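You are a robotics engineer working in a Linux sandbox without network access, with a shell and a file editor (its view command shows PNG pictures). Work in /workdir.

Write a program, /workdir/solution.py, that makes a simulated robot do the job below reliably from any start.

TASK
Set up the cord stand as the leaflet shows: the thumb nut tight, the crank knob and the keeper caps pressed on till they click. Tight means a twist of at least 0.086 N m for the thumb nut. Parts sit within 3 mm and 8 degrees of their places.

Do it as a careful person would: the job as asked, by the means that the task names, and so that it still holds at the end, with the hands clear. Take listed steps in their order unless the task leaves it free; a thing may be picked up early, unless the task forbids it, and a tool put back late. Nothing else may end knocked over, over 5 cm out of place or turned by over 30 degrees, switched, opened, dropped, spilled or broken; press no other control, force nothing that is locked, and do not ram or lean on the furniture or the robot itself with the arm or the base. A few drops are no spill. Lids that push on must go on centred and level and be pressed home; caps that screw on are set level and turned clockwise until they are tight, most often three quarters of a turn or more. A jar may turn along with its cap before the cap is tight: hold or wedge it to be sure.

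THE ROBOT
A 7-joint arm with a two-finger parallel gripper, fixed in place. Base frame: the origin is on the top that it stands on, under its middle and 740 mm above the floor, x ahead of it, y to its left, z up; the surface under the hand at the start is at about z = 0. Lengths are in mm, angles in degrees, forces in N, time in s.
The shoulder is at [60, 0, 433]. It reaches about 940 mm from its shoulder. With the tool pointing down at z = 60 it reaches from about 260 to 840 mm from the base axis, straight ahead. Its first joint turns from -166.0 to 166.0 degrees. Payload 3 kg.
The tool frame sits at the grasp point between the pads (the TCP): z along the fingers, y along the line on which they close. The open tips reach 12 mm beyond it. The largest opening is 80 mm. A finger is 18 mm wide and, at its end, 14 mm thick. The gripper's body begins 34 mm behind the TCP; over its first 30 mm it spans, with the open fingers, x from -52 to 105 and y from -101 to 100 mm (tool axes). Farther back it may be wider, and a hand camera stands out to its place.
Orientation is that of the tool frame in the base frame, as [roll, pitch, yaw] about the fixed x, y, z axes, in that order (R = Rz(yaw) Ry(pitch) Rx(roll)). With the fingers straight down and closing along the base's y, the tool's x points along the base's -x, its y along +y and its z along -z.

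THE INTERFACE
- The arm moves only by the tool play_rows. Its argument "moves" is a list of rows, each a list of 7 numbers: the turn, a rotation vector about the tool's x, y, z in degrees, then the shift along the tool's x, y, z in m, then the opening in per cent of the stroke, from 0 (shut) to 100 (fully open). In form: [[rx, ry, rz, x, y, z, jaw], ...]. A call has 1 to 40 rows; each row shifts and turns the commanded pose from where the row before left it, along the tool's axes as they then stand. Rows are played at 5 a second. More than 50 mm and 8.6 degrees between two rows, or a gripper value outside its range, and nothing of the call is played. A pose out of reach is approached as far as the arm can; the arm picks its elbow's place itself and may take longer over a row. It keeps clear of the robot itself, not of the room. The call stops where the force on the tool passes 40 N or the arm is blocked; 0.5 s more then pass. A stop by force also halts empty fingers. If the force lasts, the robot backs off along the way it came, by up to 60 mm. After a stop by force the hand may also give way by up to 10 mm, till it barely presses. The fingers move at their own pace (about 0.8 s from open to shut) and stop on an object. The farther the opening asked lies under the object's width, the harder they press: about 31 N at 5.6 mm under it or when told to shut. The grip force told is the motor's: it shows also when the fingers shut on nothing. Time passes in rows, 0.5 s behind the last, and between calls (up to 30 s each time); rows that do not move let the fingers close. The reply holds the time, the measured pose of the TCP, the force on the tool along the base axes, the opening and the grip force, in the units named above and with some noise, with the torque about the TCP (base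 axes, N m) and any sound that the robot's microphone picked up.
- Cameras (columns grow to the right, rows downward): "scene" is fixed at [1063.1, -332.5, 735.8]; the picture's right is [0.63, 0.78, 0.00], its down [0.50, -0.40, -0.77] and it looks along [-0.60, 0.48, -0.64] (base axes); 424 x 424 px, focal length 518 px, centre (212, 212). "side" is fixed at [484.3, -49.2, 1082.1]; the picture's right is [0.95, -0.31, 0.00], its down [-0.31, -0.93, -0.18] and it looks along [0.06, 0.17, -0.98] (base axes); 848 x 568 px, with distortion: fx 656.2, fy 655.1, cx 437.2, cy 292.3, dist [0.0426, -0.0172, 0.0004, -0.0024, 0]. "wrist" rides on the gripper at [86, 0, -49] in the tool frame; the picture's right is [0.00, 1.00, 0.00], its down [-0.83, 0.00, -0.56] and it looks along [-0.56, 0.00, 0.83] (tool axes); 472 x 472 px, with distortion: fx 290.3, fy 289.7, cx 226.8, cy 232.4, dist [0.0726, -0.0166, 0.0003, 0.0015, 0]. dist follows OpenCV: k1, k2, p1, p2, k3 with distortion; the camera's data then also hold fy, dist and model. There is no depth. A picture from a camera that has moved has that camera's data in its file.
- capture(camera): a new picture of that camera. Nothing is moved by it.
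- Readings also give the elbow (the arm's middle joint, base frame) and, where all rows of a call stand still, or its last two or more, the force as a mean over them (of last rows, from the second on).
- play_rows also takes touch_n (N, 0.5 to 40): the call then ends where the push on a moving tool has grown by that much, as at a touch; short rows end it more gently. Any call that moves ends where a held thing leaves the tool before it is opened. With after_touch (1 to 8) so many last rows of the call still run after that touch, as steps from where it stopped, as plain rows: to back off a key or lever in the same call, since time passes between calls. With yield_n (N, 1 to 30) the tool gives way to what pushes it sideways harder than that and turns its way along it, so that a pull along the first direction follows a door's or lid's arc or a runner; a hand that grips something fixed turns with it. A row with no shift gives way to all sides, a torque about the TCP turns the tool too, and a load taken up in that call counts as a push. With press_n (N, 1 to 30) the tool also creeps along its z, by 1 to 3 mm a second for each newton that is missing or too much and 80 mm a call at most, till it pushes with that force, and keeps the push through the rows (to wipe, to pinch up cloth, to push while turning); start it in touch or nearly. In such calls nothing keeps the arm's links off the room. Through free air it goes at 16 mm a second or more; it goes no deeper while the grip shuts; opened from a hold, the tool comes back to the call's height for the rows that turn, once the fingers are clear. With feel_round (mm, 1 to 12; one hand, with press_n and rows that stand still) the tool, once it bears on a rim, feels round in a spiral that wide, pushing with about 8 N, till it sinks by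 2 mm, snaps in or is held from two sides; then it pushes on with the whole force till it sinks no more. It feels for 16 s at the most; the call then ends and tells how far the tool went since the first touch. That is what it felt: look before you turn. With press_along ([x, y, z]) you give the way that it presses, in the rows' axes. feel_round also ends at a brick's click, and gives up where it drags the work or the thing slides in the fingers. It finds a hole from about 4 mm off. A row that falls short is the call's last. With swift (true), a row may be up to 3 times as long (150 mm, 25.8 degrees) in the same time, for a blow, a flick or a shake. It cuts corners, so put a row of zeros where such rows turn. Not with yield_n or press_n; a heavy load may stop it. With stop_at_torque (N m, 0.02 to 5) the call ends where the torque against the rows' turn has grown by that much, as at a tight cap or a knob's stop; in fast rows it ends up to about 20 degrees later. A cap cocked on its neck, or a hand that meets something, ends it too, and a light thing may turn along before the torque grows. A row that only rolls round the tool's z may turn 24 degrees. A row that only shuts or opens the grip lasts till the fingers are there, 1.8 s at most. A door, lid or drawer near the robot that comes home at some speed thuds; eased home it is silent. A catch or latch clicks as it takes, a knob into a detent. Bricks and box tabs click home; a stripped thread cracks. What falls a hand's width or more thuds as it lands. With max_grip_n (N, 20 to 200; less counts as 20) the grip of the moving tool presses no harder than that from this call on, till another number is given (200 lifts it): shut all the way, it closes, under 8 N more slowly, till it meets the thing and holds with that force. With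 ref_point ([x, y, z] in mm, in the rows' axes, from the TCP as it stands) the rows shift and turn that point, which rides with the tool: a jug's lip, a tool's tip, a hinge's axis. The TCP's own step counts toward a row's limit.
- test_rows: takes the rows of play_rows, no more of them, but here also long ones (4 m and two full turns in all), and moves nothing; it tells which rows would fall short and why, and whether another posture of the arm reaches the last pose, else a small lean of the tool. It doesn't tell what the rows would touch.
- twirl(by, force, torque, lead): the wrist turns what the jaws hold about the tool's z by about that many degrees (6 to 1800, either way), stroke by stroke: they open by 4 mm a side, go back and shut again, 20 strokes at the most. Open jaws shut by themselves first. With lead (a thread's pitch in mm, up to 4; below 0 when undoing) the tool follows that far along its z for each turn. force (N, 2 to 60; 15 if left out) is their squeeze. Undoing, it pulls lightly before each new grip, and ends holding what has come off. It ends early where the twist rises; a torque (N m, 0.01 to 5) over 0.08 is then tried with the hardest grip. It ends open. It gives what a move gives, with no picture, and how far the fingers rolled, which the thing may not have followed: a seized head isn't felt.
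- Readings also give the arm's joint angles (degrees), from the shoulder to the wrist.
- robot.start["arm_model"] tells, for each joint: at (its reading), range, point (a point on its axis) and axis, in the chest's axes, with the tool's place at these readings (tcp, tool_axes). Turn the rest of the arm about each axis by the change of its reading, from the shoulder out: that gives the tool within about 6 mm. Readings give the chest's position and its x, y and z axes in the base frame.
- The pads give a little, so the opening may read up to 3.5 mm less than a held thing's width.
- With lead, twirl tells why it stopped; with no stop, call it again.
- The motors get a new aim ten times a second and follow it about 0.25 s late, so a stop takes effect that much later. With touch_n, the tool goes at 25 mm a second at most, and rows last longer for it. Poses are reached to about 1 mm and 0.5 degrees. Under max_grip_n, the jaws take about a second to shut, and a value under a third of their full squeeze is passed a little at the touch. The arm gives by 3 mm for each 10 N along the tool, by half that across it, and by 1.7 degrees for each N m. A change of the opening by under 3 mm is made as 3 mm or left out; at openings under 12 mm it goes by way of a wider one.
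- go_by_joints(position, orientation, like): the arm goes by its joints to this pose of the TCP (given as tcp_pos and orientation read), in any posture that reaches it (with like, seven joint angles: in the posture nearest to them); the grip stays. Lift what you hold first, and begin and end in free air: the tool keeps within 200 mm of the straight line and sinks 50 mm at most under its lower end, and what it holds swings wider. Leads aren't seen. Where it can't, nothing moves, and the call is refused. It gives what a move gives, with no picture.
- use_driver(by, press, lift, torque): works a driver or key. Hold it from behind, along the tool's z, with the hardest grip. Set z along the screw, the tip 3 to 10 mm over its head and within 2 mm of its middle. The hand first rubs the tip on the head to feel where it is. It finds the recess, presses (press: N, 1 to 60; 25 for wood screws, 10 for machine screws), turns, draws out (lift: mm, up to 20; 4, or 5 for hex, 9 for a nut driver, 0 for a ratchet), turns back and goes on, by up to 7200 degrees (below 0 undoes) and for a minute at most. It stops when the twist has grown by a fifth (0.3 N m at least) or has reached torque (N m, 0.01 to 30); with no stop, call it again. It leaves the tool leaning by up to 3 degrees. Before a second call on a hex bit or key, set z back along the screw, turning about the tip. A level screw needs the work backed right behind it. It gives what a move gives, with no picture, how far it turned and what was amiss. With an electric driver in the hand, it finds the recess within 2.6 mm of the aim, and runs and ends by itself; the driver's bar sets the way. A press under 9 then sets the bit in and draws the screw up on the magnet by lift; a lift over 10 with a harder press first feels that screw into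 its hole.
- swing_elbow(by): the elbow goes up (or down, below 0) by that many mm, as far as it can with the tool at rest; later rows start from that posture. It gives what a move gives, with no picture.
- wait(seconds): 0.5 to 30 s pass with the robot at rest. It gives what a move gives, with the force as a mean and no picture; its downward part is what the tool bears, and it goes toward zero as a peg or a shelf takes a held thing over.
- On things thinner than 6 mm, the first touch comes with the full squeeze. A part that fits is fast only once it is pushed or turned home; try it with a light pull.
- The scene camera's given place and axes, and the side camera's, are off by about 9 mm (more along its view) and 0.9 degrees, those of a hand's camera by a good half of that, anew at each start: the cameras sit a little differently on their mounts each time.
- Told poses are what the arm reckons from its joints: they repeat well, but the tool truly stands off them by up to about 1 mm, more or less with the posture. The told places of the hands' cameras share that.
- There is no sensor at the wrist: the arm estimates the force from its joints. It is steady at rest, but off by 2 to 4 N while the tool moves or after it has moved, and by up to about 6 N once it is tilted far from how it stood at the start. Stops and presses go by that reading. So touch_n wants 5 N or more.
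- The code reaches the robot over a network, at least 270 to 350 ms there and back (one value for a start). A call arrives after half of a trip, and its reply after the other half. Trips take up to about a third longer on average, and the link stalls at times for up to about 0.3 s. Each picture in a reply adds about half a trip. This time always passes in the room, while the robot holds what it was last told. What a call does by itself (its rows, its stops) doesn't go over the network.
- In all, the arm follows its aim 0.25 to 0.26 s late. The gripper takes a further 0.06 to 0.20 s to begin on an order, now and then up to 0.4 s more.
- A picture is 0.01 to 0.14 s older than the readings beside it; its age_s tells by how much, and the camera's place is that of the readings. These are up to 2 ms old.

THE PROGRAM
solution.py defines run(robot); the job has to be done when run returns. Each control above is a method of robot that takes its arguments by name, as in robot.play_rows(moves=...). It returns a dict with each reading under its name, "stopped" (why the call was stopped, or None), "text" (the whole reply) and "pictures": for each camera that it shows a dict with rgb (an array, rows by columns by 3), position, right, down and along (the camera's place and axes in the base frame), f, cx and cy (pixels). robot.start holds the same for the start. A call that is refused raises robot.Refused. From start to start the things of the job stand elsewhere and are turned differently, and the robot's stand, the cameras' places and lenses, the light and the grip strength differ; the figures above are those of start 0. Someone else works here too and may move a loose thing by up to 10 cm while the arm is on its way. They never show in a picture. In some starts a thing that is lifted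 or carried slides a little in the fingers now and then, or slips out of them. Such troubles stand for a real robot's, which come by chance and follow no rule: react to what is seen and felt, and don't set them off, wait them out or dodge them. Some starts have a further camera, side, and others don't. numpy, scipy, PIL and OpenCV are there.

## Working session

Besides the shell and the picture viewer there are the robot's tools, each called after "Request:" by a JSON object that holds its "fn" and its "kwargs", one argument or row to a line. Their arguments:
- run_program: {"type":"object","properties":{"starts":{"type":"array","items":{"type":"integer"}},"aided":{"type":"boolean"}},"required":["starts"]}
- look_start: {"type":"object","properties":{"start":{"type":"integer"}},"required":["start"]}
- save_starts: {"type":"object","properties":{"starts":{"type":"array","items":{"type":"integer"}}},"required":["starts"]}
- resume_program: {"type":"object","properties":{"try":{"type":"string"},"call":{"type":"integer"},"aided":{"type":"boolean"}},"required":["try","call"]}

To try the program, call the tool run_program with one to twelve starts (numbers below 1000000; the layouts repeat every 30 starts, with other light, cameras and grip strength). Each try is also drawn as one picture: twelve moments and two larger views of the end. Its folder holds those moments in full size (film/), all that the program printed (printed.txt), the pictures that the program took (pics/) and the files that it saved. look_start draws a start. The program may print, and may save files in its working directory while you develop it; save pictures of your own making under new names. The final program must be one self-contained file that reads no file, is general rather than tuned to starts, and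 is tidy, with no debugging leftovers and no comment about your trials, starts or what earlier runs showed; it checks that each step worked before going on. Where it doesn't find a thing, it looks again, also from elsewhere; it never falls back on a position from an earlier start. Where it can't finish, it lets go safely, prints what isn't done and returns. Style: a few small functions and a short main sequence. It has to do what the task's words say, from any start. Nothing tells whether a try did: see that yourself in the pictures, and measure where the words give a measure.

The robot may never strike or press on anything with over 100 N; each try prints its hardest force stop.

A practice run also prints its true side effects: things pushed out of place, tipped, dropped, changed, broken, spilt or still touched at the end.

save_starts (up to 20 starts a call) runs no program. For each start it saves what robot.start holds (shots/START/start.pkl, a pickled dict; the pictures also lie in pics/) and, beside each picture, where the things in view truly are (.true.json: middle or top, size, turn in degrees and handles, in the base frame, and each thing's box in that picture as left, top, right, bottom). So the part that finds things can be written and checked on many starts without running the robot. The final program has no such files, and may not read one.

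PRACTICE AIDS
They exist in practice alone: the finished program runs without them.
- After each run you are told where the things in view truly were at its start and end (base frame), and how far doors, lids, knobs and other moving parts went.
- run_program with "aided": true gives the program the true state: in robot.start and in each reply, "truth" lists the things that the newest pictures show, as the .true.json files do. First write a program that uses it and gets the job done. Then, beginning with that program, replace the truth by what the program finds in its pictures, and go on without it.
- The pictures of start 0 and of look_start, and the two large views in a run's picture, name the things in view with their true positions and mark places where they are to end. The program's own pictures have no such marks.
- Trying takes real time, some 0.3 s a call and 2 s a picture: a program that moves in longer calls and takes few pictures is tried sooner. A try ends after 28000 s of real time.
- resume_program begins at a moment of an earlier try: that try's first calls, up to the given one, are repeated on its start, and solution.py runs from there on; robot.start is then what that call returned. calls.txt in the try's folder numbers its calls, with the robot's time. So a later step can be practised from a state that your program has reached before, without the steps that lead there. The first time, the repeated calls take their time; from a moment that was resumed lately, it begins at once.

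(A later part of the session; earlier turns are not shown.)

```bash
cd /workdir/dev; cat vis.py
```

```text
from arm import *

# ---------------------------------------------------------------- the parts

# A round part. bevel: at its closed end, 0 if it has none; slab: how much of it, from the top, has its
# colour; looks: its usual width in a picture; gap: its width between the fingers; grip: the grasp point,
# above its middle. The guide eye is described by its ring, the wheel by its disc.
Kind = namedtuple('Kind', 'name colour radius height bore bevel slab looks gap grip')
EYE = Kind('guide eye', 'pink', 9, 8, 4.5, 0, 8, 16, 8, 6)
DISC = Kind('tension disc', 'steel', 15, 6, 3.5, 0, 1, 30, 30, 11)
SPRING = Kind('spring', 'steel', 6, 16, 0, 0, 16, 14.5, 12, 5.5)
NUT = Kind('thumb nut', 'yellow', 12.5, 13, 3, 0, 13, 25, 25, 7)
ROLLER = Kind('pinch roller', 'grey', 12, 14, 3.5, 0, 14, 26.5, 24, 6.5)
WHEEL = Kind('measuring wheel', 'yellow', 40, 12, 0, 0, 12, 80, 24, 19.5)
KNOB = Kind('crank knob', 'red', 8, 26, 3.5, 2, 26, 22, 16, 7)
SPOOL = Kind('cord spool', 'blue', 25.5, 55, 4.5, 0, 3, 48, 51, 24)
CAP = Kind('keeper cap', 'black', 10, 16, 4.5, 2, 16, 21.5, 20, 5.5)
SHADES = {CAP: -0.9, ROLLER: -0.15, SPRING: -0.1, DISC: 0.2}   # tell the colourless parts apart
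CRANK_RADIUS, CRANK_HEIGHT = 28, 12
FAN = np.array([heading(a)[:2] for a in range(0, 360, 12)])


def floor_at(p, margin=0):
    x, y = abs(p[..., 0]) - margin, abs(p[..., 1]) - margin
    return np.maximum(*[top * ((x < hx) & (y < hy)) for hx, hy, top in (BOARD, PLATE)])


def support(kind, p):
    """The height at which a part of this kind rests there: in a holder, or on the bare floor."""
    holders, height = {EYE: (EYE_HOLDERS, 38), DISC: (DISC_RAILS, 16)}.get(kind, ([], 0))
    return height if any(np.hypot(p[0] - h.x, p[1] - h.y) < 15 for h in holders) else floor_at(p)


def half_height(kind, tilt):
    return kind.radius * abs(np.sin(np.radians(tilt))) + kind.height / 2 * abs(np.cos(np.radians(tilt)))


class Part(namedtuple('Part', 'kind centre axis')):
    """A round part; its axis points from the open end to the closed one."""

    def rims(self):
        k = self.kind
        profile = [(k.radius, k.slab), (k.radius, k.bevel), (k.radius - k.bevel, 0)]
        ring = circle(0, self.axis, 1, 32)[:, :3]
        return np.vstack([self.end(1) - depth * self.axis + radius * ring for radius, depth in profile])

    def end(self, side):
        return self.centre + side * self.axis * self.kind.height / 2

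    def edges(self, view):
        """Edge samples on the part's outline, and on the rim and bore of the end that faces the view."""
        points = self.rims()
        pixels = view.project(points)
        ring = cv2.convexHull(pixels.astype(np.float32), returnPoints=False)[:, 0]
        ring = np.r_[ring, ring[0]]
        length = np.r_[0, np.cumsum(np.linalg.norm(np.diff(pixels[ring], axis=0), axis=1))]
        spots = np.linspace(0, length[-1], 48, endpoint=False)
        a, b = (np.array([np.interp(spots + d, length, c, period=length[-1]) for c in points[ring].T]).T for d in (-0.3, 0.3))
        edges = [np.c_[(a + b) / 2, (b - a) / np.linalg.norm(b - a, axis=1)[:, None]]]
        facing = unit(view.p - self.centre) @ self.axis
        if abs(facing) > 0.45 and self.kind.bore and not (self.kind.bevel and facing > 0):
            end = self.end(np.sign(facing))
            edges += [circle(end, self.axis, self.kind.bore, 16), circle(end, self.axis, self.kind.radius, 24)]
        return np.vstack(edges)

    def motions(self, n):
        """The first n ways to move: three shifts, a swing about the upright, a tip."""
        tip = unit(np.cross(self.axis, UP + [1e-3, 0, 0]))
        return np.r_[np.eye(6)[:3], np.c_[np.zeros((2, 3)), [np.cross(self.axis, tip), tip]]][:n]

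    def moved(self, change):
        return self._replace(centre=self.centre + change[:3], axis=rotation(change[3:] / 10) @ self.axis)

    def cover(self, view):
        """The share of the part's outline that the view shows filled with its colour."""
        inside = np.zeros(view.log.shape[:2], np.uint8)
        cv2.fillConvexPoly(inside, cv2.convexHull(np.int32(view.project(self.rims()).round())), 1)
        return view.masks[self.kind.colour][inside > 0].sum() / max(inside.sum(), 1)

    def posts(self):
        """The room that the part takes up, however it is turned."""
        (x, y, z), k = self.centre, self.kind
        if k is WHEEL:
            return [Post(x, y, k.radius, z + 3), Post(x, y, k.gap / 2, z + 18)]
        return [Post(x, y, max(k.radius, k.height / 2) + 2, z + max(k.height / 2, 10))]

    @property
    def tilt(self):
        return np.degrees(np.arccos(np.clip(self.axis[2], -1, 1)))


def reference_colour(views):
    """The colour half way between the board's and the table's: the pictures' white balance."""
    patches = grid(range(-280, 280, 4), range(-112, -84, 4), BOARD[2]), grid(range(-280, 280, 6), range(-300, -140, 6), 0)
    return np.mean([np.median(np.vstack([v.at(patch)[v.shows(v.project(patch))] for v in views]), 0) for patch in patches], 0)


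def morph(mask, how, size):
    return cv2.morphologyEx(np.uint8(mask), how, cv2.getStructuringElement(cv2.MORPH_ELLIPSE, (size, size))) > 0


def colour_masks(view, balance):
    """The pixels of each colour. 'bare' are table, board and plate; 'shade' is the brightness against those."""
    r, light, b = np.moveaxis(np.float32(view.log - balance), -1, 0)
    red, blue = r - light, b - light
    pale = blue + 0.36 * red
    bare = (abs(pale) < 0.11) & (abs(red) < 0.33)
    shade = light - cv2.blur(light * bare, (61, 61)) / (cv2.blur(np.float32(bare), (61, 61)) + 1e-3)
    grey, dull = (pale > 0.125) & (red < 0.19) & (blue < 0.45), (red < 0.4) & (blue < 0.45)
    masks = {'grey': morph(grey | dull & (shade < -0.8), cv2.MORPH_OPEN, 5),
             'black': morph(grey & (shade < 0.15) | dull & (shade < -0.62), cv2.MORPH_OPEN, 7),
             'steel': morph(grey, cv2.MORPH_CLOSE, 5),
             'yellow': (pale < -0.17) & (shade > -1) | (pale < -0.4),
             'red': (red > 0.55) & (pale > 0.1),
             'blue': morph(blue > 0.44, cv2.MORPH_OPEN, 9),
             'pink': (pale > 0.16) & (red > 0.12) & (red < 0.5)}
    masks = {name: morph(mask, cv2.MORPH_CLOSE, 3) for name, mask in masks.items()}
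    return masks | {'bare': bare, 'green': bare & (red < -0.08), 'shade': shade}


def blobs(view, mask):
    contours = cv2.findContours(np.uint8(mask), cv2.RETR_EXTERNAL, cv2.CHAIN_APPROX_NONE)[0]
    return [c[:, 0] for c in contours if len(c) > 11 and view.shows(c[:, 0], 1).all()]


def oddness(view, blob, kind, point):
    """How much the blob's size differs from what a part of this kind shows at that point."""
    depth = (point - view.p) @ view.R[:, 2]
    area = (cv2.contourArea(cv2.convexHull(blob)) + len(blob) / 2) * depth / np.linalg.norm(point - view.p)
    return abs(np.log(2 * np.sqrt(area / np.pi) * depth / view.focal[0] / kind.looks))


def sightings(view):
    """Blobs that may be loose parts, as (doubt, part); the parts are taken to be upright."""
    masks = view.masks
    families = [(masks['grey'] | masks['steel'], SHADES), (masks['yellow'], [NUT, WHEEL])]
    for mask, kinds in families + [(masks[kind.colour], [kind]) for kind in (EYE, KNOB, SPOOL)]:
        for blob in blobs(view, mask):
            middle, guesses = (blob.min(0) + blob.max(0)) / 2, []
            shade = np.median(sample(masks['shade'], middle + 0.6 * (blob - middle)))
            for kind in kinds:
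                rise = kind.height - kind.slab / 2
                point = view.hit(middle, rise + support(kind, view.hit(middle, rise + 9)))
                doubt = 10 * oddness(view, blob, kind, point) + 3 * abs(shade - SHADES.get(kind, shade))
                guesses.append((doubt, Part(kind, point - (rise - kind.height / 2) * UP, UP)))
            doubt, part = min(guesses, key=lambda g: g[0])
            around = sample(np.float32(masks['bare']), middle + 1.7 * (blob - middle)).mean()
            distance = np.linalg.norm(part.centre - view.p)
            on_lettering = (abs(part.centre[:2] - [10, -62]) < [50, 12]).all()
            if doubt < 4.5 and distance < 450 and (around > 0.4 or part.kind is SPOOL):
                yield doubt + distance / 100 - 2 * around + 10 * on_lettering, part


def blob_extents(view, kind, near):
    """How far the blob that is most like the part reaches in each direction of the picture, or None."""
    scale = view.focal[0] / np.linalg.norm(near - view.p)
    found = [(np.linalg.norm(b.mean(0) - view.project(near)) / scale / 25 + 2 * oddness(view, b, kind, near), b)
             for b in blobs(view, view.masks[kind.colour])]
    cost, blob = min(found, key=lambda f: f[0], default=(9, None))
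    return (blob @ FAN.T).max(0) + 0.4 if cost < 2.5 else None


def fit_blobs(views, extents, start, freedom, rest):
    """Fits the part's outline to the blobs, with its lowest point near the height rest."""
    def misses(x):
        part = start.moved(x[1:] @ freedom)
        points, lowest = part.rims(), part.centre[2] - half_height(part.kind, part.tilt)
        return np.concatenate([(v.project(points) @ FAN.T).max(0) + x[0] - e for v, e in zip(views, extents)]
                              + [[x[0], (lowest - rest) / 1.5], x[4:] / 100])
    fit = least_squares(misses, np.zeros(1 + len(freedom)), loss='soft_l1', f_scale=0.7, max_nfev=10)
    fit = least_squares(misses, fit.x, loss='arctan', f_scale=1.2, max_nfev=8)
    return fit.cost / len(views), start.moved(fit.x[1:] @ freedom)


def fit_edges(views, part, freedom):
    """Refines a part's pose on its edges; also gives the share of them that were found."""
    for reach in 3, 2, 1.5:
        edges = [part.edges(v) for v in views]
        found = [snap(v, e, reach, any_edge) for v, e in zip(views, edges)]

        def misses(x):
            change = x @ freedom
            points = [(e[:, :3] - part.centre) @ rotation(change[3:] / 10).T + part.centre + change[:3] for e in edges]
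            return np.concatenate([((v.project(p) - at) * normal).sum(1)[ok]
                                   for v, p, (at, normal, ok) in zip(views, points, found)] + [change / 4])
        fit = least_squares(misses, np.zeros(len(freedom)), loss='cauchy', f_scale=reach / 3, max_nfev=8)
        part = part.moved(fit.x @ freedom)
    return part, (abs(fit.fun[:-6]) < 0.8).sum() / sum(map(len, edges))


def openness(views, part, side):
    """Above 0 if the views show a dark bore in that end of the part, below 0 if they show it closed."""
    end, evidence = part.end(side), 0
    for view in views:
        facing = unit(view.p - end) @ part.axis * side
        bore, face = (np.median(view.at(circle(end, part.axis, r, 16)[:, :3]).mean(1))
                      for r in (0.5 * part.kind.bore, part.kind.radius - 2.5))
        evidence += max(facing - 0.15, 0) * (np.clip(face - bore, 0, 0.6) - 0.22)
    return evidence


def ways_to_rest(kind, near):
    """Starting axes, each with the number of ways it may move and a cost for being unusual."""
    at_edge = np.ptp(floor_at(circle(near, UP, kind.radius + 9, 16))) > 0
    ways = [(UP, 3, 0)] + [(heading(a), 4, 1) for a in range(0, 180, 45)]
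    ways += [(tilted(a, 30), 5, 2 if at_edge else 8) for a in range(0, 360, 90)]
    return ways + [(-axis, n, cost + 0.3) for axis, n, cost in ways if kind.bevel]


def hypotheses(views, kind, near):
    """The poses in which the views may show the part, as (cost, misfit of its outline, part), best first."""
    top = near + (kind.height - kind.slab) / 2 * UP
    seen = [(v, e) for v in views for e in [blob_extents(v, kind, top)] if e is not None]
    if len(seen) < 2:
        return []
    views, extents = zip(*seen)
    fits, found = [], []
    for axis, n, cost in ways_to_rest(kind, near):
        start = Part(kind, near, axis)
        rest = support(kind, near) if n < 5 else floor_at(near, -kind.radius)
        misfit, part = fit_blobs(views, extents, start, start.motions(n), rest)
        fits.append((cost + misfit, misfit, n, part))
    for cost, misfit, n, part in sorted(fits, key=lambda f: f[0]):
        alike = [part.axis @ other.axis for _, _, other in found]
        if len(found) < 5 and all((a if kind.bevel else abs(a)) < 0.98 for a in alike):
            part, share = fit_edges(views, part, part.motions(n)) if kind is not SPRING else (part, 0.7)
            wrong_end = openness(views, part, 1) - openness(views, part, -1) if kind.bevel else 0
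            found.append((cost - 0.5 * misfit - 20 * share + 12 * wrong_end, misfit, part))
    return sorted(found, key=lambda f: f[0])


def crank_angle(views, wheel):
    """The heading from the wheel's middle to its crank pin, which is grey where the wheel is yellow."""
    angles = np.arange(0, 360, 0.5)
    tips = wheel.end(1) + CRANK_HEIGHT * wheel.axis + CRANK_RADIUS * np.array([heading(a) for a in angles])
    greyness = [v.at(tips, cv2.GaussianBlur(v.log[..., 2] - v.log[..., 0], (0, 0), 2)) for v in views]
    greyness = np.array([g - np.percentile(g, 30) for g in greyness])
    return angles[np.argmax(greyness.min(0) + 0.2 * greyness.sum(0))]
```

```bash
cd /workdir/dev; cat scene.py
```

```text
from vis import *

# ---------------------------------------------------------------- the work place

MAP_X, MAP_Y, MAP_STEP = 700, 500, 4


class Scene:
    """What is known of the table: the stand and all on it, the loose parts, other things in the way."""

    def __init__(self, robot):
        self.arm = Arm(robot)
        self.posts = [STUD, AXLE, ROLLER_PIN, *SPINDLES, *SOCKETS, *PEDESTALS, *EYE_HOLDERS, *DISC_RAILS]
        self.loose = [(-9, Part(kind, np.array([h.x, h.y, support(kind, h) + half_height(kind, tilt)]), UP))
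                      for kind, holders, tilt in ((EYE, EYE_HOLDERS, 90), (DISC, DISC_RAILS, 0)) for h in holders]
        self.clutter = np.full((2 * MAP_Y // MAP_STEP, 2 * MAP_X // MAP_STEP), -99.0)
        self.balance = None
        self.held = None   # the part in the fingers, as it was taken
        self.tried, self.refuted = [], []   # grasps that were tried; parts that were not where they seemed to be

    def room(self, points, target=None, loose=True):
        """The least distance of the points from all that stands on the table, leaving out the target part."""
        posts = np.array(self.posts + [post for _, part in self.loose if loose for post in part.posts()])
        if target:
            posts = posts[np.hypot(*(posts[:, :2] - target.centre[:2]).T) > target.kind.gap / 2 + 5]
        x, y, z = points[points[:, 2] < 125].T[:, :, None]
        gaps = np.maximum(np.hypot(x - posts[:, 0], y - posts[:, 1]) - posts[:, 2], z - posts[:, 3])
        return min(gaps.min(initial=99), (points[:, 2] - self.clutter_at(points)).min())

    def clutter_at(self, points):
        return sample(self.clutter, (points[:, :2] + [MAP_X, MAP_Y]) / MAP_STEP)

    def crowding(self, poses, opening, target):
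        """What it costs that the hand comes near other things at these poses and on its way down to them."""
        hover, top = self.arm.way_up(poses[0])
        way = [Pose(hover.p + t * (top.p - hover.p), top.yaw, (1 - t) * hover.lean) for t in (0, 0.2, 0.5, 1)]
        hand = hand_points(opening)
        room = self.room(np.vstack([pose.p + hand @ pose.R.T for pose in poses + way]), target)
        return 3 * max(12 - room, 0) if room > 1.5 else np.inf

    def go(self, options, opening=80, target=None, short=lambda pose: pose):
        """Takes the hand short of the best option (cost, pose, ...) that it has room for and that the arm reaches."""
        options, tries = list(options), 0
        queue = sorted((option[0], 0, i) for i, option in enumerate(options))
        while queue and queue[0][0] < np.inf and tries < 30:
            cost, stage, i = heapq.heappop(queue)
            pose = options[i][1]
            if stage == 0:
                heapq.heappush(queue, (cost + self.crowding([short(pose), pose], opening, target), 1, i))
            elif stage == 1:
                heapq.heappush(queue, (cost + self.arm.strain(pose), 2, i))
            elif self.arm.travel(short(pose), pose):
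                return options[i]
            else:
                tries += 1
        raise Trouble('the hand has no room or does not reach there')

    def look(self):
        view = self.arm.look()
        if self.balance is not None:
            self.note(view)
        return view

    def look_at(self, target, height, turn, lean=0, part=None):
        """Looks at the target from about that side (against its bearing), or from the next best one."""
        def option(swing, tip):
            pose = viewpoint(target, self.arm.bearing(target) + turn + swing, tip, height)
            hidden = part and self.room(np.linspace(target, pose.p + pose.R @ CAMERA, 50), part) < part.kind.radius
            return abs(swing) / 4 + abs(tip - lean) / 3 + (30 if hidden else 0), pose
        self.go(option(swing, tip) for swing in range(-180, 180, 20) for tip in range(-10, 51, 10))
        return self.look()

    def note(self, view):
        """Adds the loose parts that the view shows, keeping the surest sighting of each."""
        view.masks = colour_masks(view, self.balance)
        for doubt, part in sightings(view):
            if self.room(np.linspace(part.centre, view.p, 120), loose=False) > 3:
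                same = [s for s in self.loose if s[1].kind is part.kind and self.near(s[1], part.centre)]
                doubt += 5 * sum(other.kind is part.kind and self.near(other, part.centre) for other in self.refuted)
                self.forget(part)
                self.loose.append(min(same + [(doubt, part)], key=lambda s: s[0]))

    @staticmethod
    def near(part, point):
        return np.hypot(*(part.centre - point)[:2]) < part.kind.radius + 10

    def forget(self, part):
        self.loose = [s for s in self.loose if s[1].kind is not part.kind or not self.near(s[1], part.centre)]

    def survey(self, turn=0):
        rows = [(100, (-300, -100, 100, 280)), (-60, (330, 110, -110, -330)), (-220, (-330, -110, 110, 330))]
        return [self.look_at(np.array([x, y, 0.0]), 200, turn) for y, xs in rows for x in xs]

    def map_clutter(self, views):
        """Large areas without table are things 60 mm high; behind the board they rise like the leaflet."""
        floor = grid(range(-MAP_X, MAP_X, MAP_STEP), range(-MAP_Y, MAP_Y, MAP_STEP), 0)
        seen = [v.shows(v.project(floor)) & (np.linalg.norm(floor - v.p, axis=2) < 750) for v in views]
        green = sum(v.at(floor, np.float32(v.masks['green'])) * s for v, s in zip(views, seen)) / np.maximum(sum(seen), 1)
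        things = morph(cv2.blur(np.maximum(green, floor_at(floor) > 0), (7, 7)) < 0.45, cv2.MORPH_OPEN, 23)
        depth = MAP_STEP * np.cumsum(np.maximum.accumulate(things & (floor[..., 1] > BOARD[1])), axis=0)
        self.clutter = np.where(things | (depth > 0), np.clip(depth * np.tan(np.radians(55)), 60, 270), -99.0)

    def find_stand(self):
        """Finds the stand in the scene picture, or else by looking round, and checks it from above."""
        arm = self.arm
        rough = find_board(View(arm.robot.start['pictures']['scene'], arm.calib))
        for x, y in [rough[1:3]] + [550 * heading(bearing)[:2] for bearing in (0, 35, -35, 70, -70)]:
            view = self.look_at(np.array([x, y, 20.0]), 300, 0, lean=10)
            match, x, y, yaw = find_board(view)
            calib, share = fit_stand([view], np.r_[x, y, 0, yaw, np.zeros(6)], (12, 8))
            if match > 0.15 and share > 0.5 and abs(lettering([view])) > 0.03:
                calib[3] += 180 * (lettering([view]) < 0)
                arm.set_calib(calib)
                return view
        raise Trouble('the stand was not found')

    def explore(self):
        """Measures the stand and the camera's mount, and takes stock of the table."""
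        views = [self.find_stand()]
        for turn, lean, height in (-80, 0, 170), (0, 20, 150), (90, 0, 150), (180, 0, 190):
            views.append(self.look_at(40 * UP, height, turn, lean))
        self.arm.set_calib(fit_stand(views, self.arm.calib, (20, 12, 8, 5, 3, 2))[0])
        views += self.survey()
        calib, share = fit_stand(views, self.arm.calib, (4, 2, 1.5))
        if share < 0.5:
            raise Trouble('the stand could not be measured')
        self.arm.set_calib(calib)
        self.balance = reference_colour(views)
        for view in views:
            view.masks = colour_masks(view, self.balance)
        self.map_clutter(views)
        for view in views:
            self.note(view)

    def inspect(self, guess):
        """Looks at a part from three sides; gives its pose and the views, or None if it is not there."""
        kind = guess.kind
        views = [self.look_at(guess.centre, 110 + guess.centre[2], turn, part=guess) for turn in (-75, 45, 165)]
        self.forget(guess)
        for cost, misfit, part in hypotheses(views, kind, guess.centre)[:1]:
            if cost < 5 and misfit < 17:
                levels = [support(kind, p) for p in circle(part.centre, UP, kind.radius / 2, 8)]
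                sunk = min(np.array(levels) + half_height(kind, part.tilt) - part.centre[2], key=abs)
                part = part._replace(centre=part.centre + UP * sunk * (abs(sunk) < 5))
                self.forget(part)
                self.loose.append((-10, part))
                return part, views
        self.refuted.append(guess)

    def find(self, kind):
        """Goes through the places where such a part was seen; if it is at none, surveys the table anew."""
        for turn in None, 90, 180:
            if turn:
                self.survey(turn)
            for _ in range(6):
                guesses = [s for s in self.loose if s[1].kind is kind]
                found = guesses and self.inspect(min(guesses, key=lambda s: s[0])[1])
                if found:
                    return found
        raise Trouble(f'no {kind.name} was found')
```

```bash
cd /workdir/dev; cat act.py; cat mk.py; cat debug.py; cat spy.py; cat sm.sh lg.sh
```

```text
from scene import *

# ---------------------------------------------------------------- handling

# A part, the post it goes on, the height of its foot there, and the push that it needs.
Step = namedtuple('Step', 'kind post seat push', defaults=[0])
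STEPS = [*[Step(EYE, socket, 23, 15) for socket in SOCKETS],
         Step(DISC, STUD, 49), Step(DISC, STUD, 55), Step(SPRING, STUD, 61), Step(NUT, STUD, 83),
         Step(ROLLER, ROLLER_PIN, 49), Step(WHEEL, AXLE, 49), Step(KNOB, None, 61, 22),
         *[Step(SPOOL, spindle, 23) for spindle in SPINDLES],
         *[Step(CAP, spindle, 80, 22) for spindle in SPINDLES], Step(CAP, AXLE, 73, 22)]
NUT_RUN, NUT_TORQUE = 6, 0.16

# A way to take a part. width: between the fingers; lay, height: the hand's lean and height for setting
# the part down; ready: it is held upright, so that it can be mounted without being set down first.
Grasp = namedtuple('Grasp', 'cost pose kind width lay height ready')


def foot(kind):
    return 38 if kind is EYE else kind.height / 2


def tip_height(lean):
    return 13 * np.cos(np.radians(lean)) + 9 * abs(np.sin(np.radians(lean)))


def clear_of_floor(pose, width):
    """The pose, raised so far that the open hand stays off table, board and plate."""
    points = pose.p + hand_points(width + 10) @ pose.R.T
    return pose.raised(max((floor_at(points, 2) + 1 - points[:, 2]).max(), 0))


def side_grasps(part, yaws):
    """Grasps across the part's axis. What is not upright is turned on the way to the work spot."""
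    kind = part.kind
    steady = np.degrees(np.arctan2(kind.radius, kind.height / 2)) / 2
    for yaw, cost in yaws:
        tilt = np.degrees(np.arctan2(part.axis @ heading(yaw), part.axis[2]))
        for lean in LEANS:
            for goal, price in (0, 0), (90, 50), (-90, 50), (180, 100 if kind.bevel else 0):
                lay = np.clip(lean + wrap(goal - tilt), LEANS[0], LEANS[-1])
                off = abs(wrap(tilt + lay - lean - goal))
                if off > steady:
                    continue
                new_up, rest = tilted(yaw, lean - lay), half_height(kind, tilt + lay - lean)
                spot = part.centre + kind.grip * part.axis * np.sign(part.axis @ tilted(yaw, lean) + 1e-6)
                shortfall = tip_height(lay) - rest - (spot - part.centre) @ new_up
                pose = clear_of_floor(Pose(spot + new_up * max(shortfall, 0), yaw, lean), kind.gap)
                stretch = np.linalg.norm(pose.p - spot)
                ready = lean == 0 and price == 0 and abs(wrap(tilt - goal)) < 1
                if stretch < 11.5:
                    total = cost + price + stretch + 10 * off / steady + (abs(lean) + abs(lay)) / 10 + (0 if ready else 30)
                    yield Grasp(total, pose, kind, kind.gap, lay, rest + (pose.p - part.centre) @ new_up, ready)


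def end_grasps(part):
    """Grasps at the two ends of a lying part, to bring it to the work spot as it lies."""
    for yaw in azimuth(part.axis) + 90, azimuth(part.axis) - 90:
        for lean in LEANS:
            pose = clear_of_floor(Pose(part.centre, yaw, lean), part.kind.height)
            stretch = pose.p[2] - part.centre[2]
            if stretch < 11.5:
                yield Grasp(90 + stretch + abs(lean) / 5, pose, part.kind, part.kind.height, lean, part.kind.radius + stretch, False)


def grasps(scene, part, crank):
    """All ways to take the part. A guide eye is taken by its faces, the wheel so that its crank ends at +x."""
    yaws = [(yaw, 0) for yaw in range(0, 360, 15)]
    if part.kind is EYE:
        return side_grasps(part._replace(axis=UP), [(azimuth(part.axis) + side, 0) for side in (90, -90)])
    if abs(part.tilt - 90) < 5:
        yaws = [(azimuth(part.axis) + side + skew, 2 * abs(skew)) for side in (0, 180) for skew in range(-30, 31, 15)]
        return [*side_grasps(part, yaws), *end_grasps(part)]
    if 1 < part.tilt < 179:
        yaws = [(azimuth(part.axis) + side, 0) for side in (0, 180)]
    elif part.kind is WHEEL:
        yaws = [(crank + aim, scene.arm.strain(Pose(np.array([*AXLE[:2], 100]), aim)) + abs(wrap(2 * aim)) / 10)
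                for aim in (-45, -20, 0, 20, 45, 135, 160, 180, 200, 225)]
    return side_grasps(part, yaws)


def take(scene, part, ways):
    """Checks from just above that the part is still there, then grips it and lifts it."""
    def repeats(pose):
        return sum(np.linalg.norm(pose.p - p) < 20 and abs(wrap(pose.yaw - yaw)) < 20 for p, yaw, _ in scene.tried)
    arm, ways = scene.arm, [way._replace(cost=way.cost + 30 * repeats(way.pose)) for way in ways]
    opening = max((way.width for way in ways), default=0) + 18
    grasp = scene.go(ways, opening, part, short=lambda pose: pose.backed(45))
    if part.cover(scene.look()) < 0.3:
        scene.forget(part)
        raise Trouble(f'the {part.kind.name} is no longer there')
    scene.tried.append(grasp.pose)
    arm.grip(opening)
    if not (arm.move(grasp.pose.backed(15), step=5, touch_n=12) and arm.move(grasp.pose, step=2.5, touch_n=12)):
        raise Trouble(f'the fingers did not get down to the {part.kind.name}')
    arm.grip(0)
    scene.held, arm.travel_height = grasp, 170 + foot(part.kind)
    check_held(scene)
    scene.forget(part)
    arm.move(arm.way_up(grasp.pose)[0], step=8)
    check_held(scene)
    return grasp


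def check_held(scene):
    if abs(scene.arm.reply['finger_gap'] + 1 - scene.held.width) > 2.5:
        raise Trouble(f'the {scene.held.kind.name} is not in the fingers')


def let_go(scene):
    arm = scene.arm
    arm.grip(max(scene.held.width, arm.reply['finger_gap']) + 12)
    scene.held, arm.travel_height = None, 170
    arm.move(arm.way_up(arm.pose)[0], step=15)
    arm.grip(80)


def set_down(scene):
    """Puts the held part on a free spot of the table where the hand can come at it from all sides."""
    arm, held = scene.arm, scene.held
    for _ in range(3):
        options = []
        for spot in grid(range(-360, 361, 30), range(-280, -190, 20), 0).reshape(-1, 3):
            cramped = (scene.clutter_at(circle(spot, UP, 140, 24)) > 0).any()
            cost = 30 * cramped + (99 - scene.room(spot[None])) / 2 + abs(arm.distance(spot) - 480) / 20
            options += [(cost + abs(turn - 90) / 20, Pose(spot + held.height * UP, arm.bearing(spot) + turn, held.lay))
                        for turn in (-90, 60, 90, 120)]
        _, pose = scene.go(options, held.width + 12, short=lambda pose: pose.backed(110))
        scene.look()
        if scene.room(pose.p[None] * [1, 1, 0]) > held.kind.radius + 25:
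            break
    arm.move(pose.raised(12), step=15)
    check_held(scene)
    arm.move(pose, step=1.2, touch_n=6)
    let_go(scene)
    scene.loose.append((-11, Part(held.kind, pose.p * [1, 1, 0] + held.kind.height / 2 * UP, UP)))


def fetch(scene, kind):
    """Ends with such a part upright in the fingers. Gives the height of the grasp over the part's foot,
    and the yaws of the hand at which the part is turned as the leaflet shows."""
    for _ in range(5):
        part, views = scene.find(kind)
        crank = crank_angle(views, part) if kind is WHEEL else 0
        grasp = take(scene, part, grasps(scene, part, crank))
        if grasp.ready:
            aims = {EYE: (90, -90), WHEEL: [grasp.pose.yaw - crank]}.get(kind, range(0, 360, 15))
            return grasp.pose.p[2] - part.centre[2] + foot(kind), aims
        set_down(scene)
    raise Trouble(f'the {kind.name} does not stay upright')


def insert(scene, step, hang, aims):
    """Lowers the held part onto its post, feels for the hole if it bears on the tip, and pushes it home."""
    arm, kind, post = scene.arm, step.kind, step.post
    seat, length = np.array([post.x, post.y, step.seat + hang]), post.top - step.seat
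    options = [(abs(wrap(aim - arm.bearing(seat) - 45)) / 20, Pose(seat, aim)) for aim in aims]
    _, home = scene.go(options, kind.gap + 12, Part(kind, seat, UP), short=lambda pose: pose.raised(length + 8))
    check_held(scene)
    arm.sounds = ''
    if arm.move(home.raised(length - 5), step=1.3, touch_n=8):
        arm.move(home, step=2, touch_n=8)
    if arm.measured().p[2] > seat[2] + length - 4:
        arm.press(10, feel_round=5)
    if step.push:
        arm.press(step.push)
    if kind.bevel and 'snap' not in arm.sounds:
        arm.press(30)
    check_held(scene)
    if 'snap' not in arm.sounds if kind.bevel else arm.measured().p[2] > seat[2] + 3:
        arm.move(home.raised(length + 8), step=5)
        raise Trouble(f'the {kind.name} does not go on')


def tighten(arm):
    """Runs the nut down the stud until the twist has risen to the torque."""
    start = arm.measured().p[2]
    for _ in range(8):
        arm.reply = arm.robot.twirl(by=720, force=15, torque=NUT_TORQUE, lead=1.0)
        arm.pose = arm.measured()
        if 'rose to the torque' in arm.reply['text'] and start - arm.pose.p[2] > NUT_RUN / 2:
            return
    raise Trouble('the thumb nut does not get tight')


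def check_seated(scene, step):
    kind, post = step.kind, step.post
    centre = np.array([post.x, post.y, step.seat + foot(kind) - NUT_RUN * (kind is NUT)])
    part = Part(kind, centre, heading(0) if kind is EYE else UP)
    views = [scene.look_at(centre, 150, turn, part=part) for turn in (-15, 105)]
    if max(part.cover(view) for view in views) < 0.3:
        raise Trouble(f'the {kind.name} is not in its place')
    scene.posts.append(Post(post.x, post.y, kind.radius, centre[2] + half_height(kind, part.tilt)))


def crank_pin(scene):
    wheel = Part(WHEEL, np.array([AXLE.x, AXLE.y, 55.0]), UP)
    views = [scene.look_at(wheel.centre, 150, turn, part=wheel) for turn in (-75, 45, 165)]
    return Post(*(wheel.centre + CRANK_RADIUS * heading(crank_angle(views, wheel)))[:2], 2.5, 61 + CRANK_HEIGHT)


def mount(scene, step):
    if step.kind is KNOB:
        step = step._replace(post=crank_pin(scene))
    insert(scene, step, *fetch(scene, step.kind))
    if step.kind is NUT:
        tighten(scene.arm)
    let_go(scene)
    check_seated(scene, step)


def empty_hand(scene):
    """Sets down what the fingers still hold, and opens them in the air."""
    arm = scene.arm
    if scene.held and arm.grip(0) > 3:
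        scene.held = scene.held._replace(width=arm.reply['finger_gap'] + 1)
        set_down(scene)
    scene.held, arm.travel_height = None, 170
    arm.move(arm.way_up(arm.pose)[0], step=15)
    arm.grip(80)


def persist(scene, step):
    """Does the step, and begins it anew after a mishap."""
    for _ in range(6):
        try:
            empty_hand(scene)
            return mount(scene, step)
        except Trouble as trouble:
            print(f'Trying again: {trouble}.')
    empty_hand(scene)
    raise Trouble(f'the {step.kind.name} could not be mounted')


def run(robot):
    scene, steps = Scene(robot), list(STEPS)
    try:
        scene.explore()
        while steps:
            persist(scene, steps[0])
            steps.pop(0)
        scene.arm.rise()
        print('The cord stand is set up.')
    except Trouble as trouble:
        print(f'Stopped: {trouble}. Not done:', ', '.join(step.kind.name for step in steps))
"""python3 mk.py dev|final : builds /workdir/solution.py"""
import re,sys
src=''
for n in 'base arm vis scene act'.split():
    s=open(f'/workdir/dev/{n}.py').read()
    src+=re.sub(r'^from (base|arm|vis|scene) import \*\n','\n',s)
src=re.sub(r'\n{4,}','\n\n\n',src)
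if sys.argv[1]=='final': open('/workdir/solution.py','w').write(src)
else:
    open('/workdir/dev/whole.py','w').write(src)
    open('/workdir/solution.py','w').write("import sys\nsys.path.insert(0,'/workdir/dev')\nimport whole,debug\n_run=debug.install(whole)\ndef run(robot): _run(robot)\n")
"""development only: wraps the solution's functions with logging"""
import functools,time,traceback,pickle,numpy as np
from spy import Spy,log
def install(M,mods=()):
    S={}
    def loc(p): a=S['scene'].arm; return (np.array(p)-a.calib[:3])@a.turn
    def truth(kind,near):
        T=[t for t in (S['spy'].truth or []) if t['name'].split()[-1]==kind.name.split()[-1]]
        if not T: return 'no truth'
        t=min(T,key=lambda t:np.linalg.norm(loc(t['centre'])-near))
        return f"truth d={loc(t['centre'])-near} tilt {t.get('tilt')} yaw {M.wrap(t.get('yaw',0)-S['scene'].arm.calib[3]):.0f}"
    def fmt(x):
        if isinstance(x,M.Part): return f'{x.kind.name}@{x.centre} t{x.tilt:.0f} az{M.azimuth(x.axis):.0f}'
        if isinstance(x,M.Pose): return f'P({x.p} y{M.wrap(x.yaw):.0f} l{x.lean:.0f})'
        if isinstance(x,M.Grasp): return f'G(c{x.cost:.0f} {fmt(x.pose)} w{x.width} lay{x.lay:.0f} h{x.height:.0f} {x.ready})'
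        if isinstance(x,M.Step): return f'{x.kind.name} {x.seat}'
        if isinstance(x,M.Kind): return x.name
        if isinstance(x,(M.Scene,M.Arm)): return ''
        if isinstance(x,M.View): return 'V'
        if isinstance(x,(list,tuple,range)): return '['+' '.join(fmt(y) for y in list(x)[:6])+']'
        if isinstance(x,(float,np.floating)): return f'{x:.2f}'
        return str(x)
    def wrap(owner,name,after=None,pre=True):
        f=getattr(owner,name,None)
        if f is None: return
        @functools.wraps(f)
        def g(*a,**k):
            if pre: log(f'> {name}',*map(fmt,a),f'[call {S["spy"].n}]')
            try: r=f(*a,**k)
            except M.Trouble as e: log(f'! {name} TROUBLE',e); raise
            if after: after(r,*a,**k)
            return r
        for o in (owner,)+(tuple(mods) if owner is M else ()):
            if hasattr(o,name): setattr(o,name,g)
    init=M.Scene.__init__
    def ini(self,robot): S['scene']=self; init(self,robot)
    M.Scene.__init__=ini
    def explored(r,sc):
        log('calib',np.round(sc.arm.calib,2).tolist()); log('loose',[f'{d:.1f} '+fmt(p) for d,p in sc.loose])
        import cv2; cv2.imwrite('clutter.png',np.uint8(np.clip(sc.clutter,0,255))[::-1])
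    wrap(M.Scene,'explore',explored)
    def hyp(r,views,kind,near):
        log('  hyp',' | '.join(f'c{h[0]:.1f} m{h[1]:.1f} t{h[2].tilt:.0f}' for h in r[:3]),fmt(r[0][2])+' '+truth(kind,r[0][2].centre) if r else '')
        S.setdefault('hyp',[]).append((kind.name,near,[v.picture for v in views],S['spy'].truth))
    wrap(M,'hypotheses',hyp,False)
    wrap(M.Scene,'inspect'); wrap(M.Scene,'survey')
    wrap(M.Part,'cover',lambda r,p,v:log(f'  cover {r:.2f}',fmt(p),truth(p.kind,p.centre)),False)
    for n in 'mount set_down insert tighten check_seated'.split(): wrap(M,n)
    wrap(M,'take',None,False)
    wrap(M.Scene,'go',lambda r,*a,**k: isinstance(r,M.Grasp) and log('> take',fmt(r),f'd{S["scene"].arm.distance(r.pose.p):.0f} rel{M.wrap(r.pose.yaw-S["scene"].arm.bearing(r.pose.p),-135):.0f} [call {S["spy"].n}]'),False)
    wrap(M.Arm,'travel',lambda r,arm,goal,last: r or log('  travel refused',fmt(last),f'd{arm.distance(last.p):.0f} rel{M.wrap(last.yaw-arm.bearing(last.p),-135):.0f}'),False)
    wrap(M,'crank_angle',lambda r,v,w:log('  crank',r,truth(w.kind,w.centre)),False)
    look=M.Arm.look
    def lk(self):
        v=look(self)
        K=S.setdefault('known',{})
        for t in S['spy'].truth or []:
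            n=t['name'].split()[-1]; c=np.array(t['centre'])
            if n in('spool','knob','cap','wheel','roller','spring','nut','eye','disc') and not any(np.linalg.norm(c-k)<2.5 for k in K.setdefault(n,[])):
                K[n].append(c); p=loc(c)
                if S['scene'].balance is not None and np.linalg.norm(p-self.measured().p)>32 and not(abs(p[0])<125 and abs(p[1])<60 and p[2]>40): log('  NEW',n,p,t.get('tilt'),f'[call {S["spy"].n}]')
        if self.opening==0 and S['spy'].truth:
            m=self.measured(); T=[t for t in S['spy'].truth if np.linalg.norm(loc(t['centre'])-m.p)<32]
            log('  inhand',[(t['name'],(loc(t['centre'])-m.p)@m.R,t.get('tilt')) for t in T],'tcp err',m.p-self.pose.p)
        return v
    M.Arm.look=lk
    if hasattr(M,'check_held') and S.get('extra',True):
        ch=M.check_held
        def chk(scene):
            arm=scene.arm
            S.setdefault('held',[]).append((scene.held.kind.name,S['spy'].n,arm.look().picture,arm.measured(),S['spy'].truth,arm.reply['finger_gap'])); return ch(scene)
        M.check_held=chk
    def run(robot):
        S['spy']=Spy(robot); t=time.process_time()
        try: M.run(S['spy'])
        except Exception: log(traceback.format_exc()); raise
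        finally:
            log('cpu',time.process_time()-t)
            if S.get('scene') is not None: pickle.dump(dict(calib=S['scene'].arm.calib,balance=S['scene'].balance,hyp=S.get('hyp'),seat=S.get('seat'),held=[(a,b,c,tuple(d),e,f) for a,b,c,d,e,f in S.get('held',[])]),open('data.pkl','wb'))
    return run
"""development wrapper: logs calls, stores pictures"""
import pickle,builtins,numpy as np,time,traceback
np.set_printoptions(precision=1,suppress=True,linewidth=200)
_f=[None]
def log(*a):
    if _f[0] is None: _f[0]=open('log.txt','w')
    builtins.print(*a,file=_f[0],flush=True)
SKIP=('time','tcp_pos','orientation','force','ft_torque','finger_gap','gripper_force','joint angles','elbow','chest position','chest axes',"joints allow a turn about the tool's z of",'mean force')
class Spy:
    def __init__(s,robot,verbose=True):
        s._r=robot; s.start=robot.start; s.Refused=robot.Refused; s.n=0; s.last=robot.start; s.verbose=verbose; s.truth=robot.start.get('truth'); s.tests=0
    def __getattr__(s,name):
        f=getattr(s._r,name)
        def call(**kw):
            r=f(**kw); s.n+=1
            if 'truth' in r and r['truth']: s.truth=r['truth']
            if name=='test_rows':
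                s.tests+=1
                if r.get('would fall short') and s.verbose: log('      test:',r['text'][:130].replace('\n',' | '))
            elif name!='capture':
                s.last=r
                if 'heard' in r['text'] and not s.__dict__.get('hk'): s.hk=1; log('KEYS',{k:v for k,v in r.items() if 'hear' in k})
                ex=[l.replace("the force on the tool changed by as much as was asked; the commanded pose now lies on the row's line, as far along as the tool got",'TOUCH')[:260] for l in r['text'].split('\n') if l.split(':')[0] not in SKIP]
                if s.verbose: log(f'   #{s.n}',name,len(kw.get('moves',[])),{k:v for k,v in kw.items() if k not in('moves','position','orientation','like')} or '',f"t={r['time']:.0f}",r['tcp_pos'],'F',r['force'],'gap',r['finger_gap'],'J',[round(j) for j in r['joint angles']],ex or '')
            return r
        return call
#!/bin/bash
# short summary of the logs of a run
for d in /workdir/runs/$1_start*; do echo "== $(basename $d) refused $(grep -c 'travel refused' $d/log.txt) takes $(grep -c '> take' $d/log.txt) $(grep '^cpu' $d/log.txt | cut -c1-8)"; grep -E "^! (mount|explore)|Error|thud|left the tool|stops so far: .*[0-9] N'\]|crack" $d/log.txt | grep -v "stops so far" | cut -c1-${2:-170} | uniq -c | head -${3:-8}; done
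#!/bin/bash
# compact view of a run's log
grep -v -E "^   #.*(go_by_joints 0  t.*\] $|play_rows [0-9]+  t=[0-9]+ .*[0-9]\] $|'touch_n': 12.*[0-9]\] $)" $1/log.txt | sed -E 's/ J \[[^]]*\]//; s/ t[0-9]+ az-?[0-9]+ truth/ truth/' | cut -c1-${2:-250}
```

```bash
cd /workdir; cat solution.py | head -70; ls runs/022_start13; grep -n -E "TROUBLE|stopp|40 N|passes|force on" runs/022_start13/log.txt | cut -c1-260 | head -20
```

```text
import sys,pickle
sys.path.insert(0,'/workdir/dev')
import whole,debug
from whole import *
def exp(robot):
    scene=Scene(robot); scene.explore(); arm=scene.arm; out=[]
    rng=np.random.default_rng(int(abs(robot.start['tcp_pos'][0])*10))
    for kind,spot,lean in (EYE,(-120,-230),0),(EYE,(-150,-90+rng.uniform(-20,90)),0),(SPOOL,(40,-230),40),(SPOOL,(-200,0),25),(WHEEL,(130,10),0):
        try:
            whole.fetch(scene,kind)
            arm.rise(); top=Pose(np.array([*spot,arm.travel_height+0.]),arm.bearing(np.array([*spot,0]))+rng.uniform(-60,150)); arm.cross(top); arm.move(top._replace(lean=lean))
            arm.grip(80); scene.held=None; arm.travel_height=170; robot.wait(seconds=2)
            scene.look()
            T=[t for t in robot.truth if t['name']==kind.name]; loc=lambda p:(np.array(p)-arm.calib[:3])@arm.turn
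            c=min([loc(t['centre']) for t in T],key=lambda c:np.linalg.norm(c[:2]-spot))
            vs=[scene.look_at(c,120+c[2],t) for t in (-75,45,165)]
            out.append((kind.name,c,[v.picture for v in vs],robot.truth))
            scene.loose=[s for s in scene.loose if s[1].kind is not kind or np.linalg.norm(s[1].centre-c)>60]
        except Trouble as e: print(kind.name,e)
    pickle.dump(dict(calib=arm.calib,balance=scene.balance,drops=out),open('drops.pkl','wb'))
whole.run=exp
run=debug.install(whole)
calls.txt
clutter.png
data.pkl
drops.pkl
film
film.png
log.txt
pics
printed.txt
solution.py
84:   #117 play_rows 6  t=160 [393.1, 66.5, 208.5] F [-0.3, 2.0, -0.4] gap 0.0 J [117, 25, -93, 163, 55, 31, -165] ['heard: thud', 'stopped in row 6: the held thing left the tool; the commanded pose is now the measured one']
130:   #173 play_rows 7  t=261 [415.2, -313.4, 46.2] F [1.6, -0.3, 1.9] gap 7.8 J [-21, 41, -16, 129, -43, 20, -40] ['stops so far: 1, the hardest at 40 N', 'stopped in row 7: the force on the tool passed its limit at 40 N (the readings are from after the stop
132:   #175 play_rows 27 {'touch_n': 6} t=263 [415.2, -313.4, 46.3] F [1.7, -0.4, 1.1] gap 7.8 J [-21, 41, -16, 129, -43, 20, -40] ['stops so far: 1, the hardest at 40 N', 'stopped in row 3: TOUCH']
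133:   #176 play_rows 1  t=264 [415.1, -313.4, 46.2] F [1.6, -0.5, -0.3] gap 19.8 J [-21, 41, -17, 129, -43, 20, -40] ['stops so far: 1, the hardest at 40 N']
134:   #177 play_rows 6  t=266 [416.0, -313.4, 135.9] F [-0.3, 0.7, 0.0] gap 19.8 J [-22, 26, -15, 135, -40, 29, -46] ['stops so far: 1, the hardest at 40 N']
135:   #178 play_rows 1  t=268 [415.4, -313.7, 135.7] F [-0.1, 1.6, 0.3] gap 80.0 J [-22, 26, -15, 136, -40, 29, -46] ['stops so far: 1, the hardest at 40 N']
137:   #179 play_rows 6  t=270 [416.1, -314.0, 169.7] F [0.6, -0.5, 0.4] gap 80.0 J [-47, 18, 5, 142, -3, 21, -87] ['stops so far: 1, the hardest at 40 N']
138:   #180 go_by_joints 0  t=275 [419.7, -298.5, 169.8] F [-0.2, 0.8, 1.3] gap 80.0 J [-39, 17, -1, 143, 1, 20, 77] ['stops so far: 1, the hardest at 40 N']
139:   #182 play_rows 3  t=277 [419.7, -298.9, 113.9] F [1.8, 1.5, 1.1] gap 80.0 J [-39, 27, -1, 141, 2, 13, 76] ['stops so far: 1, the hardest at 40 N']
141:   #184 play_rows 3  t=279 [419.4, -299.1, 170.0] F [0.4, 1.3, 0.1] gap 80.0 J [-38, 17, -2, 143, 2, 20, 76] ['stops so far: 1, the hardest at 40 N']
142:   #185 go_by_joints 0  t=283 [388.5, -318.5, 169.9] F [1.2, 0.8, 0.1] gap 80.0 J [-46, 16, 2, 145, -1, 19, -46] ['stops so far: 1, the hardest at 40 N']
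143:   #187 play_rows 3  t=284 [388.8, -319.1, 114.1] F [0.4, 0.7, 0.4] gap 80.0 J [-46, 26, 1, 142, -1, 12, -46] ['stops so far: 1, the hardest at 40 N']
144:   #189 play_rows 3  t=286 [388.2, -318.4, 170.1] F [-0.6, -0.1, -0.1] gap 80.0 J [-46, 16, 2, 145, -1, 19, -46] ['stops so far: 1, the hardest at 40 N']
145:   #190 go_by_joints 0  t=290 [421.3, -335.5, 170.3] F [-0.8, 1.1, -0.5] gap 80.0 J [-44, 20, 1, 138, 0, 22, -166] ['stops so far: 1, the hardest at 40 N']
146:   #192 play_rows 3  t=292 [421.4, -335.7, 113.8] F [0.2, -0.4, -0.5] gap 80.0 J [-44, 29, 1, 136, -1, 15, -165] ['stops so far: 1, the hardest at 40 N']
148:! go TROUBLE the hand has no room or does not reach there
149:! take TROUBLE the hand has no room or does not reach there
151:   #194 play_rows 3  t=296 [421.0, -335.6, 169.5] F [0.7, 0.7, -0.6] gap 80.0 J [-44, 20, 1, 138, -1, 22, -165] ['stops so far: 1, the hardest at 40 N']
152:   #195 go_by_joints 0  t=302 [390.9, -88.3, 170.1] F [-0.2, -0.4, 0.1] gap 80.0 J [-10, 5, -5, 166, 2, 10, 77] ['stops so far: 1, the hardest at 40 N']
153:   #196 go_by_joints 0  t=304 [360.2, 160.1, 170.2] F [0.1, 0.1, -0.2] gap 80.0 J [25, 4, 3, 166, -1, 10, 80] ['stops so far: 1, the hardest at 40 N']
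```

```bash
cd /workdir; sed -n '76,131p' runs/022_start13/log.txt | grep -v "go_by_joints 0  t.*\] $" | cut -c1-230; cat runs/022_start13/printed.txt | tail -20 | cut -c1-400
```

```text
   #110 play_rows 1  t=149 [327.9, 53.9, 100.8] F [-0.2, -1.1, -0.8] gap 26.4 J [89, 37, -50, 161, 102, 28, -197] 
   #111 play_rows 6 {'touch_n': 12} t=151 [327.9, 53.6, 70.9] F [1.3, 1.4, 0.4] gap 26.4 J [85, 44, -45, 157, 110, 32, -202] 
   #112 play_rows 6 {'touch_n': 12} t=153 [328.2, 53.3, 56.3] F [-1.2, -0.2, -0.4] gap 26.4 J [84, 47, -43, 156, 113, 33, -203] 
   #113 play_rows 1  t=154 [328.2, 53.3, 56.6] F [-1.3, 0.1, 2.3] gap 7.8 J [84, 47, -43, 156, 113, 33, -203] 
  inhand [('guide eye', array([ 0.8, -0.3, 23.6]), 1)] tcp err [-0.  -0.3  0.6]
   #115 play_rows 10  t=158 [328.4, 53.6, 130.2] F [-0.7, -0.9, -1.2] gap 7.8 J [94, 28, -58, 165, 92, 24, -191] 
  inhand [('guide eye', array([ 0.8,  0.1, 24.2]), 1)] tcp err [-0.1  0.  -0.1]
KEYS {'heard': 'thud'}
   #117 play_rows 6  t=160 [393.1, 66.5, 208.5] F [-0.3, 2.0, -0.4] gap 0.0 J [117, 25, -93, 163, 55, 31, -165] ['heard: thud', 'stopped in row 6: the held thing left the tool; the commanded pose is now the measured one']
   #120 play_rows 2  t=170 [275.1, -198.3, 208.0] F [0.8, 0.1, 0.1] gap 0.0 J [-104, -33, 80, 170, 66, 36, -117] 
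   #121 play_rows 1  t=172 [275.4, -198.3, 207.9] F [0.6, 0.2, 0.1] gap 79.4 J [-104, -33, 80, 170, 66, 36, -117] 
   #122 wait 0 {'seconds': 2} t=175 [275.4, -198.4, 207.9] F [0.6, 0.0, 0.0] gap 79.4 J [-104, -33, 80, 170, 66, 36, -117] 
  NEW eye [-238.1   19.    33. ] 0 [call 123]
   #124 play_rows 3  t=177 [310.9, -229.7, 207.6] F [-1.4, 0.6, -0.8] gap 79.4 J [-118, -30, 89, 162, 61, 35, -115] 
   #128 play_rows 2  t=186 [371.0, 30.0, 153.3] F [0.3, 0.0, -0.2] gap 79.4 J [4, 6, 1, 170, -2, 4, 82] 
   #130 play_rows 2  t=188 [398.5, 32.3, 170.1] F [0.0, 1.1, 0.0] gap 79.4 J [3, 4, 2, 166, -1, 10, 81] 
   #133 play_rows 3  t=194 [358.0, -17.1, 152.6] F [-0.2, -0.6, 1.0] gap 79.4 J [-3, 5, 0, 172, 0, 3, -48] 
   #135 play_rows 3  t=196 [399.3, -19.3, 169.9] F [-0.5, 1.3, 0.8] gap 79.4 J [-4, 4, 0, 166, 0, 10, -49] 
   #138 play_rows 2  t=201 [405.7, -4.1, 152.4] F [-0.2, 1.5, 0.8] gap 79.4 J [-4, 9, 2, 164, -3, 7, -164] 
> inspect  guide eye@[-273.3   13.4   13. ] t0 az0 [call 139]
   #140 play_rows 2  t=203 [405.1, -3.9, 169.5] F [-0.3, 1.8, -0.1] gap 79.4 J [-5, 5, 4, 165, -2, 10, -165] 
   #143 play_rows 4  t=212 [339.1, 83.6, 122.6] F [0.4, 0.6, 1.5] gap 79.4 J [5, 14, 18, 165, 59, 6, 23] 
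   #145 play_rows 4  t=214 [385.2, 97.8, 170.5] F [0.6, 0.8, 0.8] gap 79.4 J [13, 4, 3, 166, -2, 10, 76] 
   #148 play_rows 6  t=220 [356.6, 114.8, 122.3] F [-0.5, 0.0, 0.7] gap 79.4 J [33, 19, -6, 151, -24, 39, -12] 
   #150 play_rows 6  t=223 [377.3, 122.6, 169.8] F [0.3, 0.9, 0.5] gap 79.4 J [23, 4, -2, 166, 1, 10, -41] 
   #153 play_rows 3  t=228 [360.2, 83.6, 122.8] F [-0.7, 0.6, -0.4] gap 79.4 J [15, 15, 0, 168, -2, -3, -165] 
  hyp c-6.4 m7.4 t90 | c3.7 m16.8 t0 | c5.7 m19.4 t90 guide eye@[-238.5   19.2   47.4] t90 az92 truth d=[  0.4  -0.2 -14.4] tilt 0 yaw 93
   #155 play_rows 3  t=232 [387.7, 91.2, 170.2] F [-0.6, -0.9, -0.3] gap 79.4 J [13, 4, 3, 166, -1, 10, -165] 
   #158 play_rows 7  t=237 [353.8, 75.3, 99.5] F [-0.8, -0.2, -0.5] gap 79.4 J [37, 22, -20, 155, -118, 17, 0] 
> take G(c41 P([-238.5   19.2   59. ] y-178 l25) w8 lay25 h16 False) d314 rel125 [call 158]
  cover 0.87 guide eye@[-238.5   19.2   47.4] t90 az92 truth d=[  0.4  -0.2 -14.4] tilt 0 yaw 93
   #160 play_rows 1  t=239 [353.7, 75.3, 99.8] F [-0.9, -0.1, -0.6] gap 26.4 J [38, 22, -20, 155, -117, 17, -1] 
   #161 play_rows 6 {'touch_n': 12} t=241 [362.6, 67.1, 72.3] F [-0.4, 1.8, 0.2] gap 26.4 J [34, 28, -17, 151, -124, 17, 7] 
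   #162 play_rows 7 {'touch_n': 12} t=243 [368.1, 62.3, 59.2] F [-0.1, 1.7, -0.6] gap 26.4 J [32, 31, -16, 149, -127, 18, 9] 
   #163 play_rows 1  t=244 [368.1, 62.4, 59.2] F [0.0, 1.4, -0.6] gap 7.8 J [32, 31, -16, 149, -127, 18, 9] 
  inhand [('guide eye', array([-10.9,   0.4,  23.8]), 0)] tcp err [0.2 0.1 0.2]
   #165 play_rows 12  t=248 [367.6, 62.6, 149.0] F [-0.4, 0.3, -0.6] gap 7.8 J [38, 9, -27, 161, -105, 17, -22] 
  inhand [('guide eye', array([-10.4,   0.2,  23.8]), 0)] tcp err [-0.3 -0.1  0. ]
> set_down  [call 166]
   #167 play_rows 6  t=251 [393.2, 67.9, 208.3] F [-0.9, 1.5, -0.3] gap 7.8 J [52, -7, -45, 167, -14, 18, -116] 
   #171 play_rows 7  t=258 [441.4, -283.6, 115.3] F [0.6, 0.5, 1.9] gap 7.8 J [-19, 30, -13, 133, -39, 29, -42] 
  inhand [('guide eye', array([-10.6,   0. ,  24.1]), 0)] tcp err [0.4 0.1 0. ]
   #173 play_rows 7  t=261 [415.2, -313.4, 46.2] F [1.6, -0.3, 1.9] gap 7.8 J [-21, 41, -16, 129, -43, 20, -40] ['stops so far: 1, the hardest at 40 N', 'stopped in row 7: the force on the tool passed its limit at 40 N (the readin
  inhand [('guide eye', array([-13.4,   0.2,  18.3]), 11)] tcp err [0. 0. 0.]
guide eye the hand has no room or does not reach there
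measuring wheel the measuring wheel is not in the fingers
```

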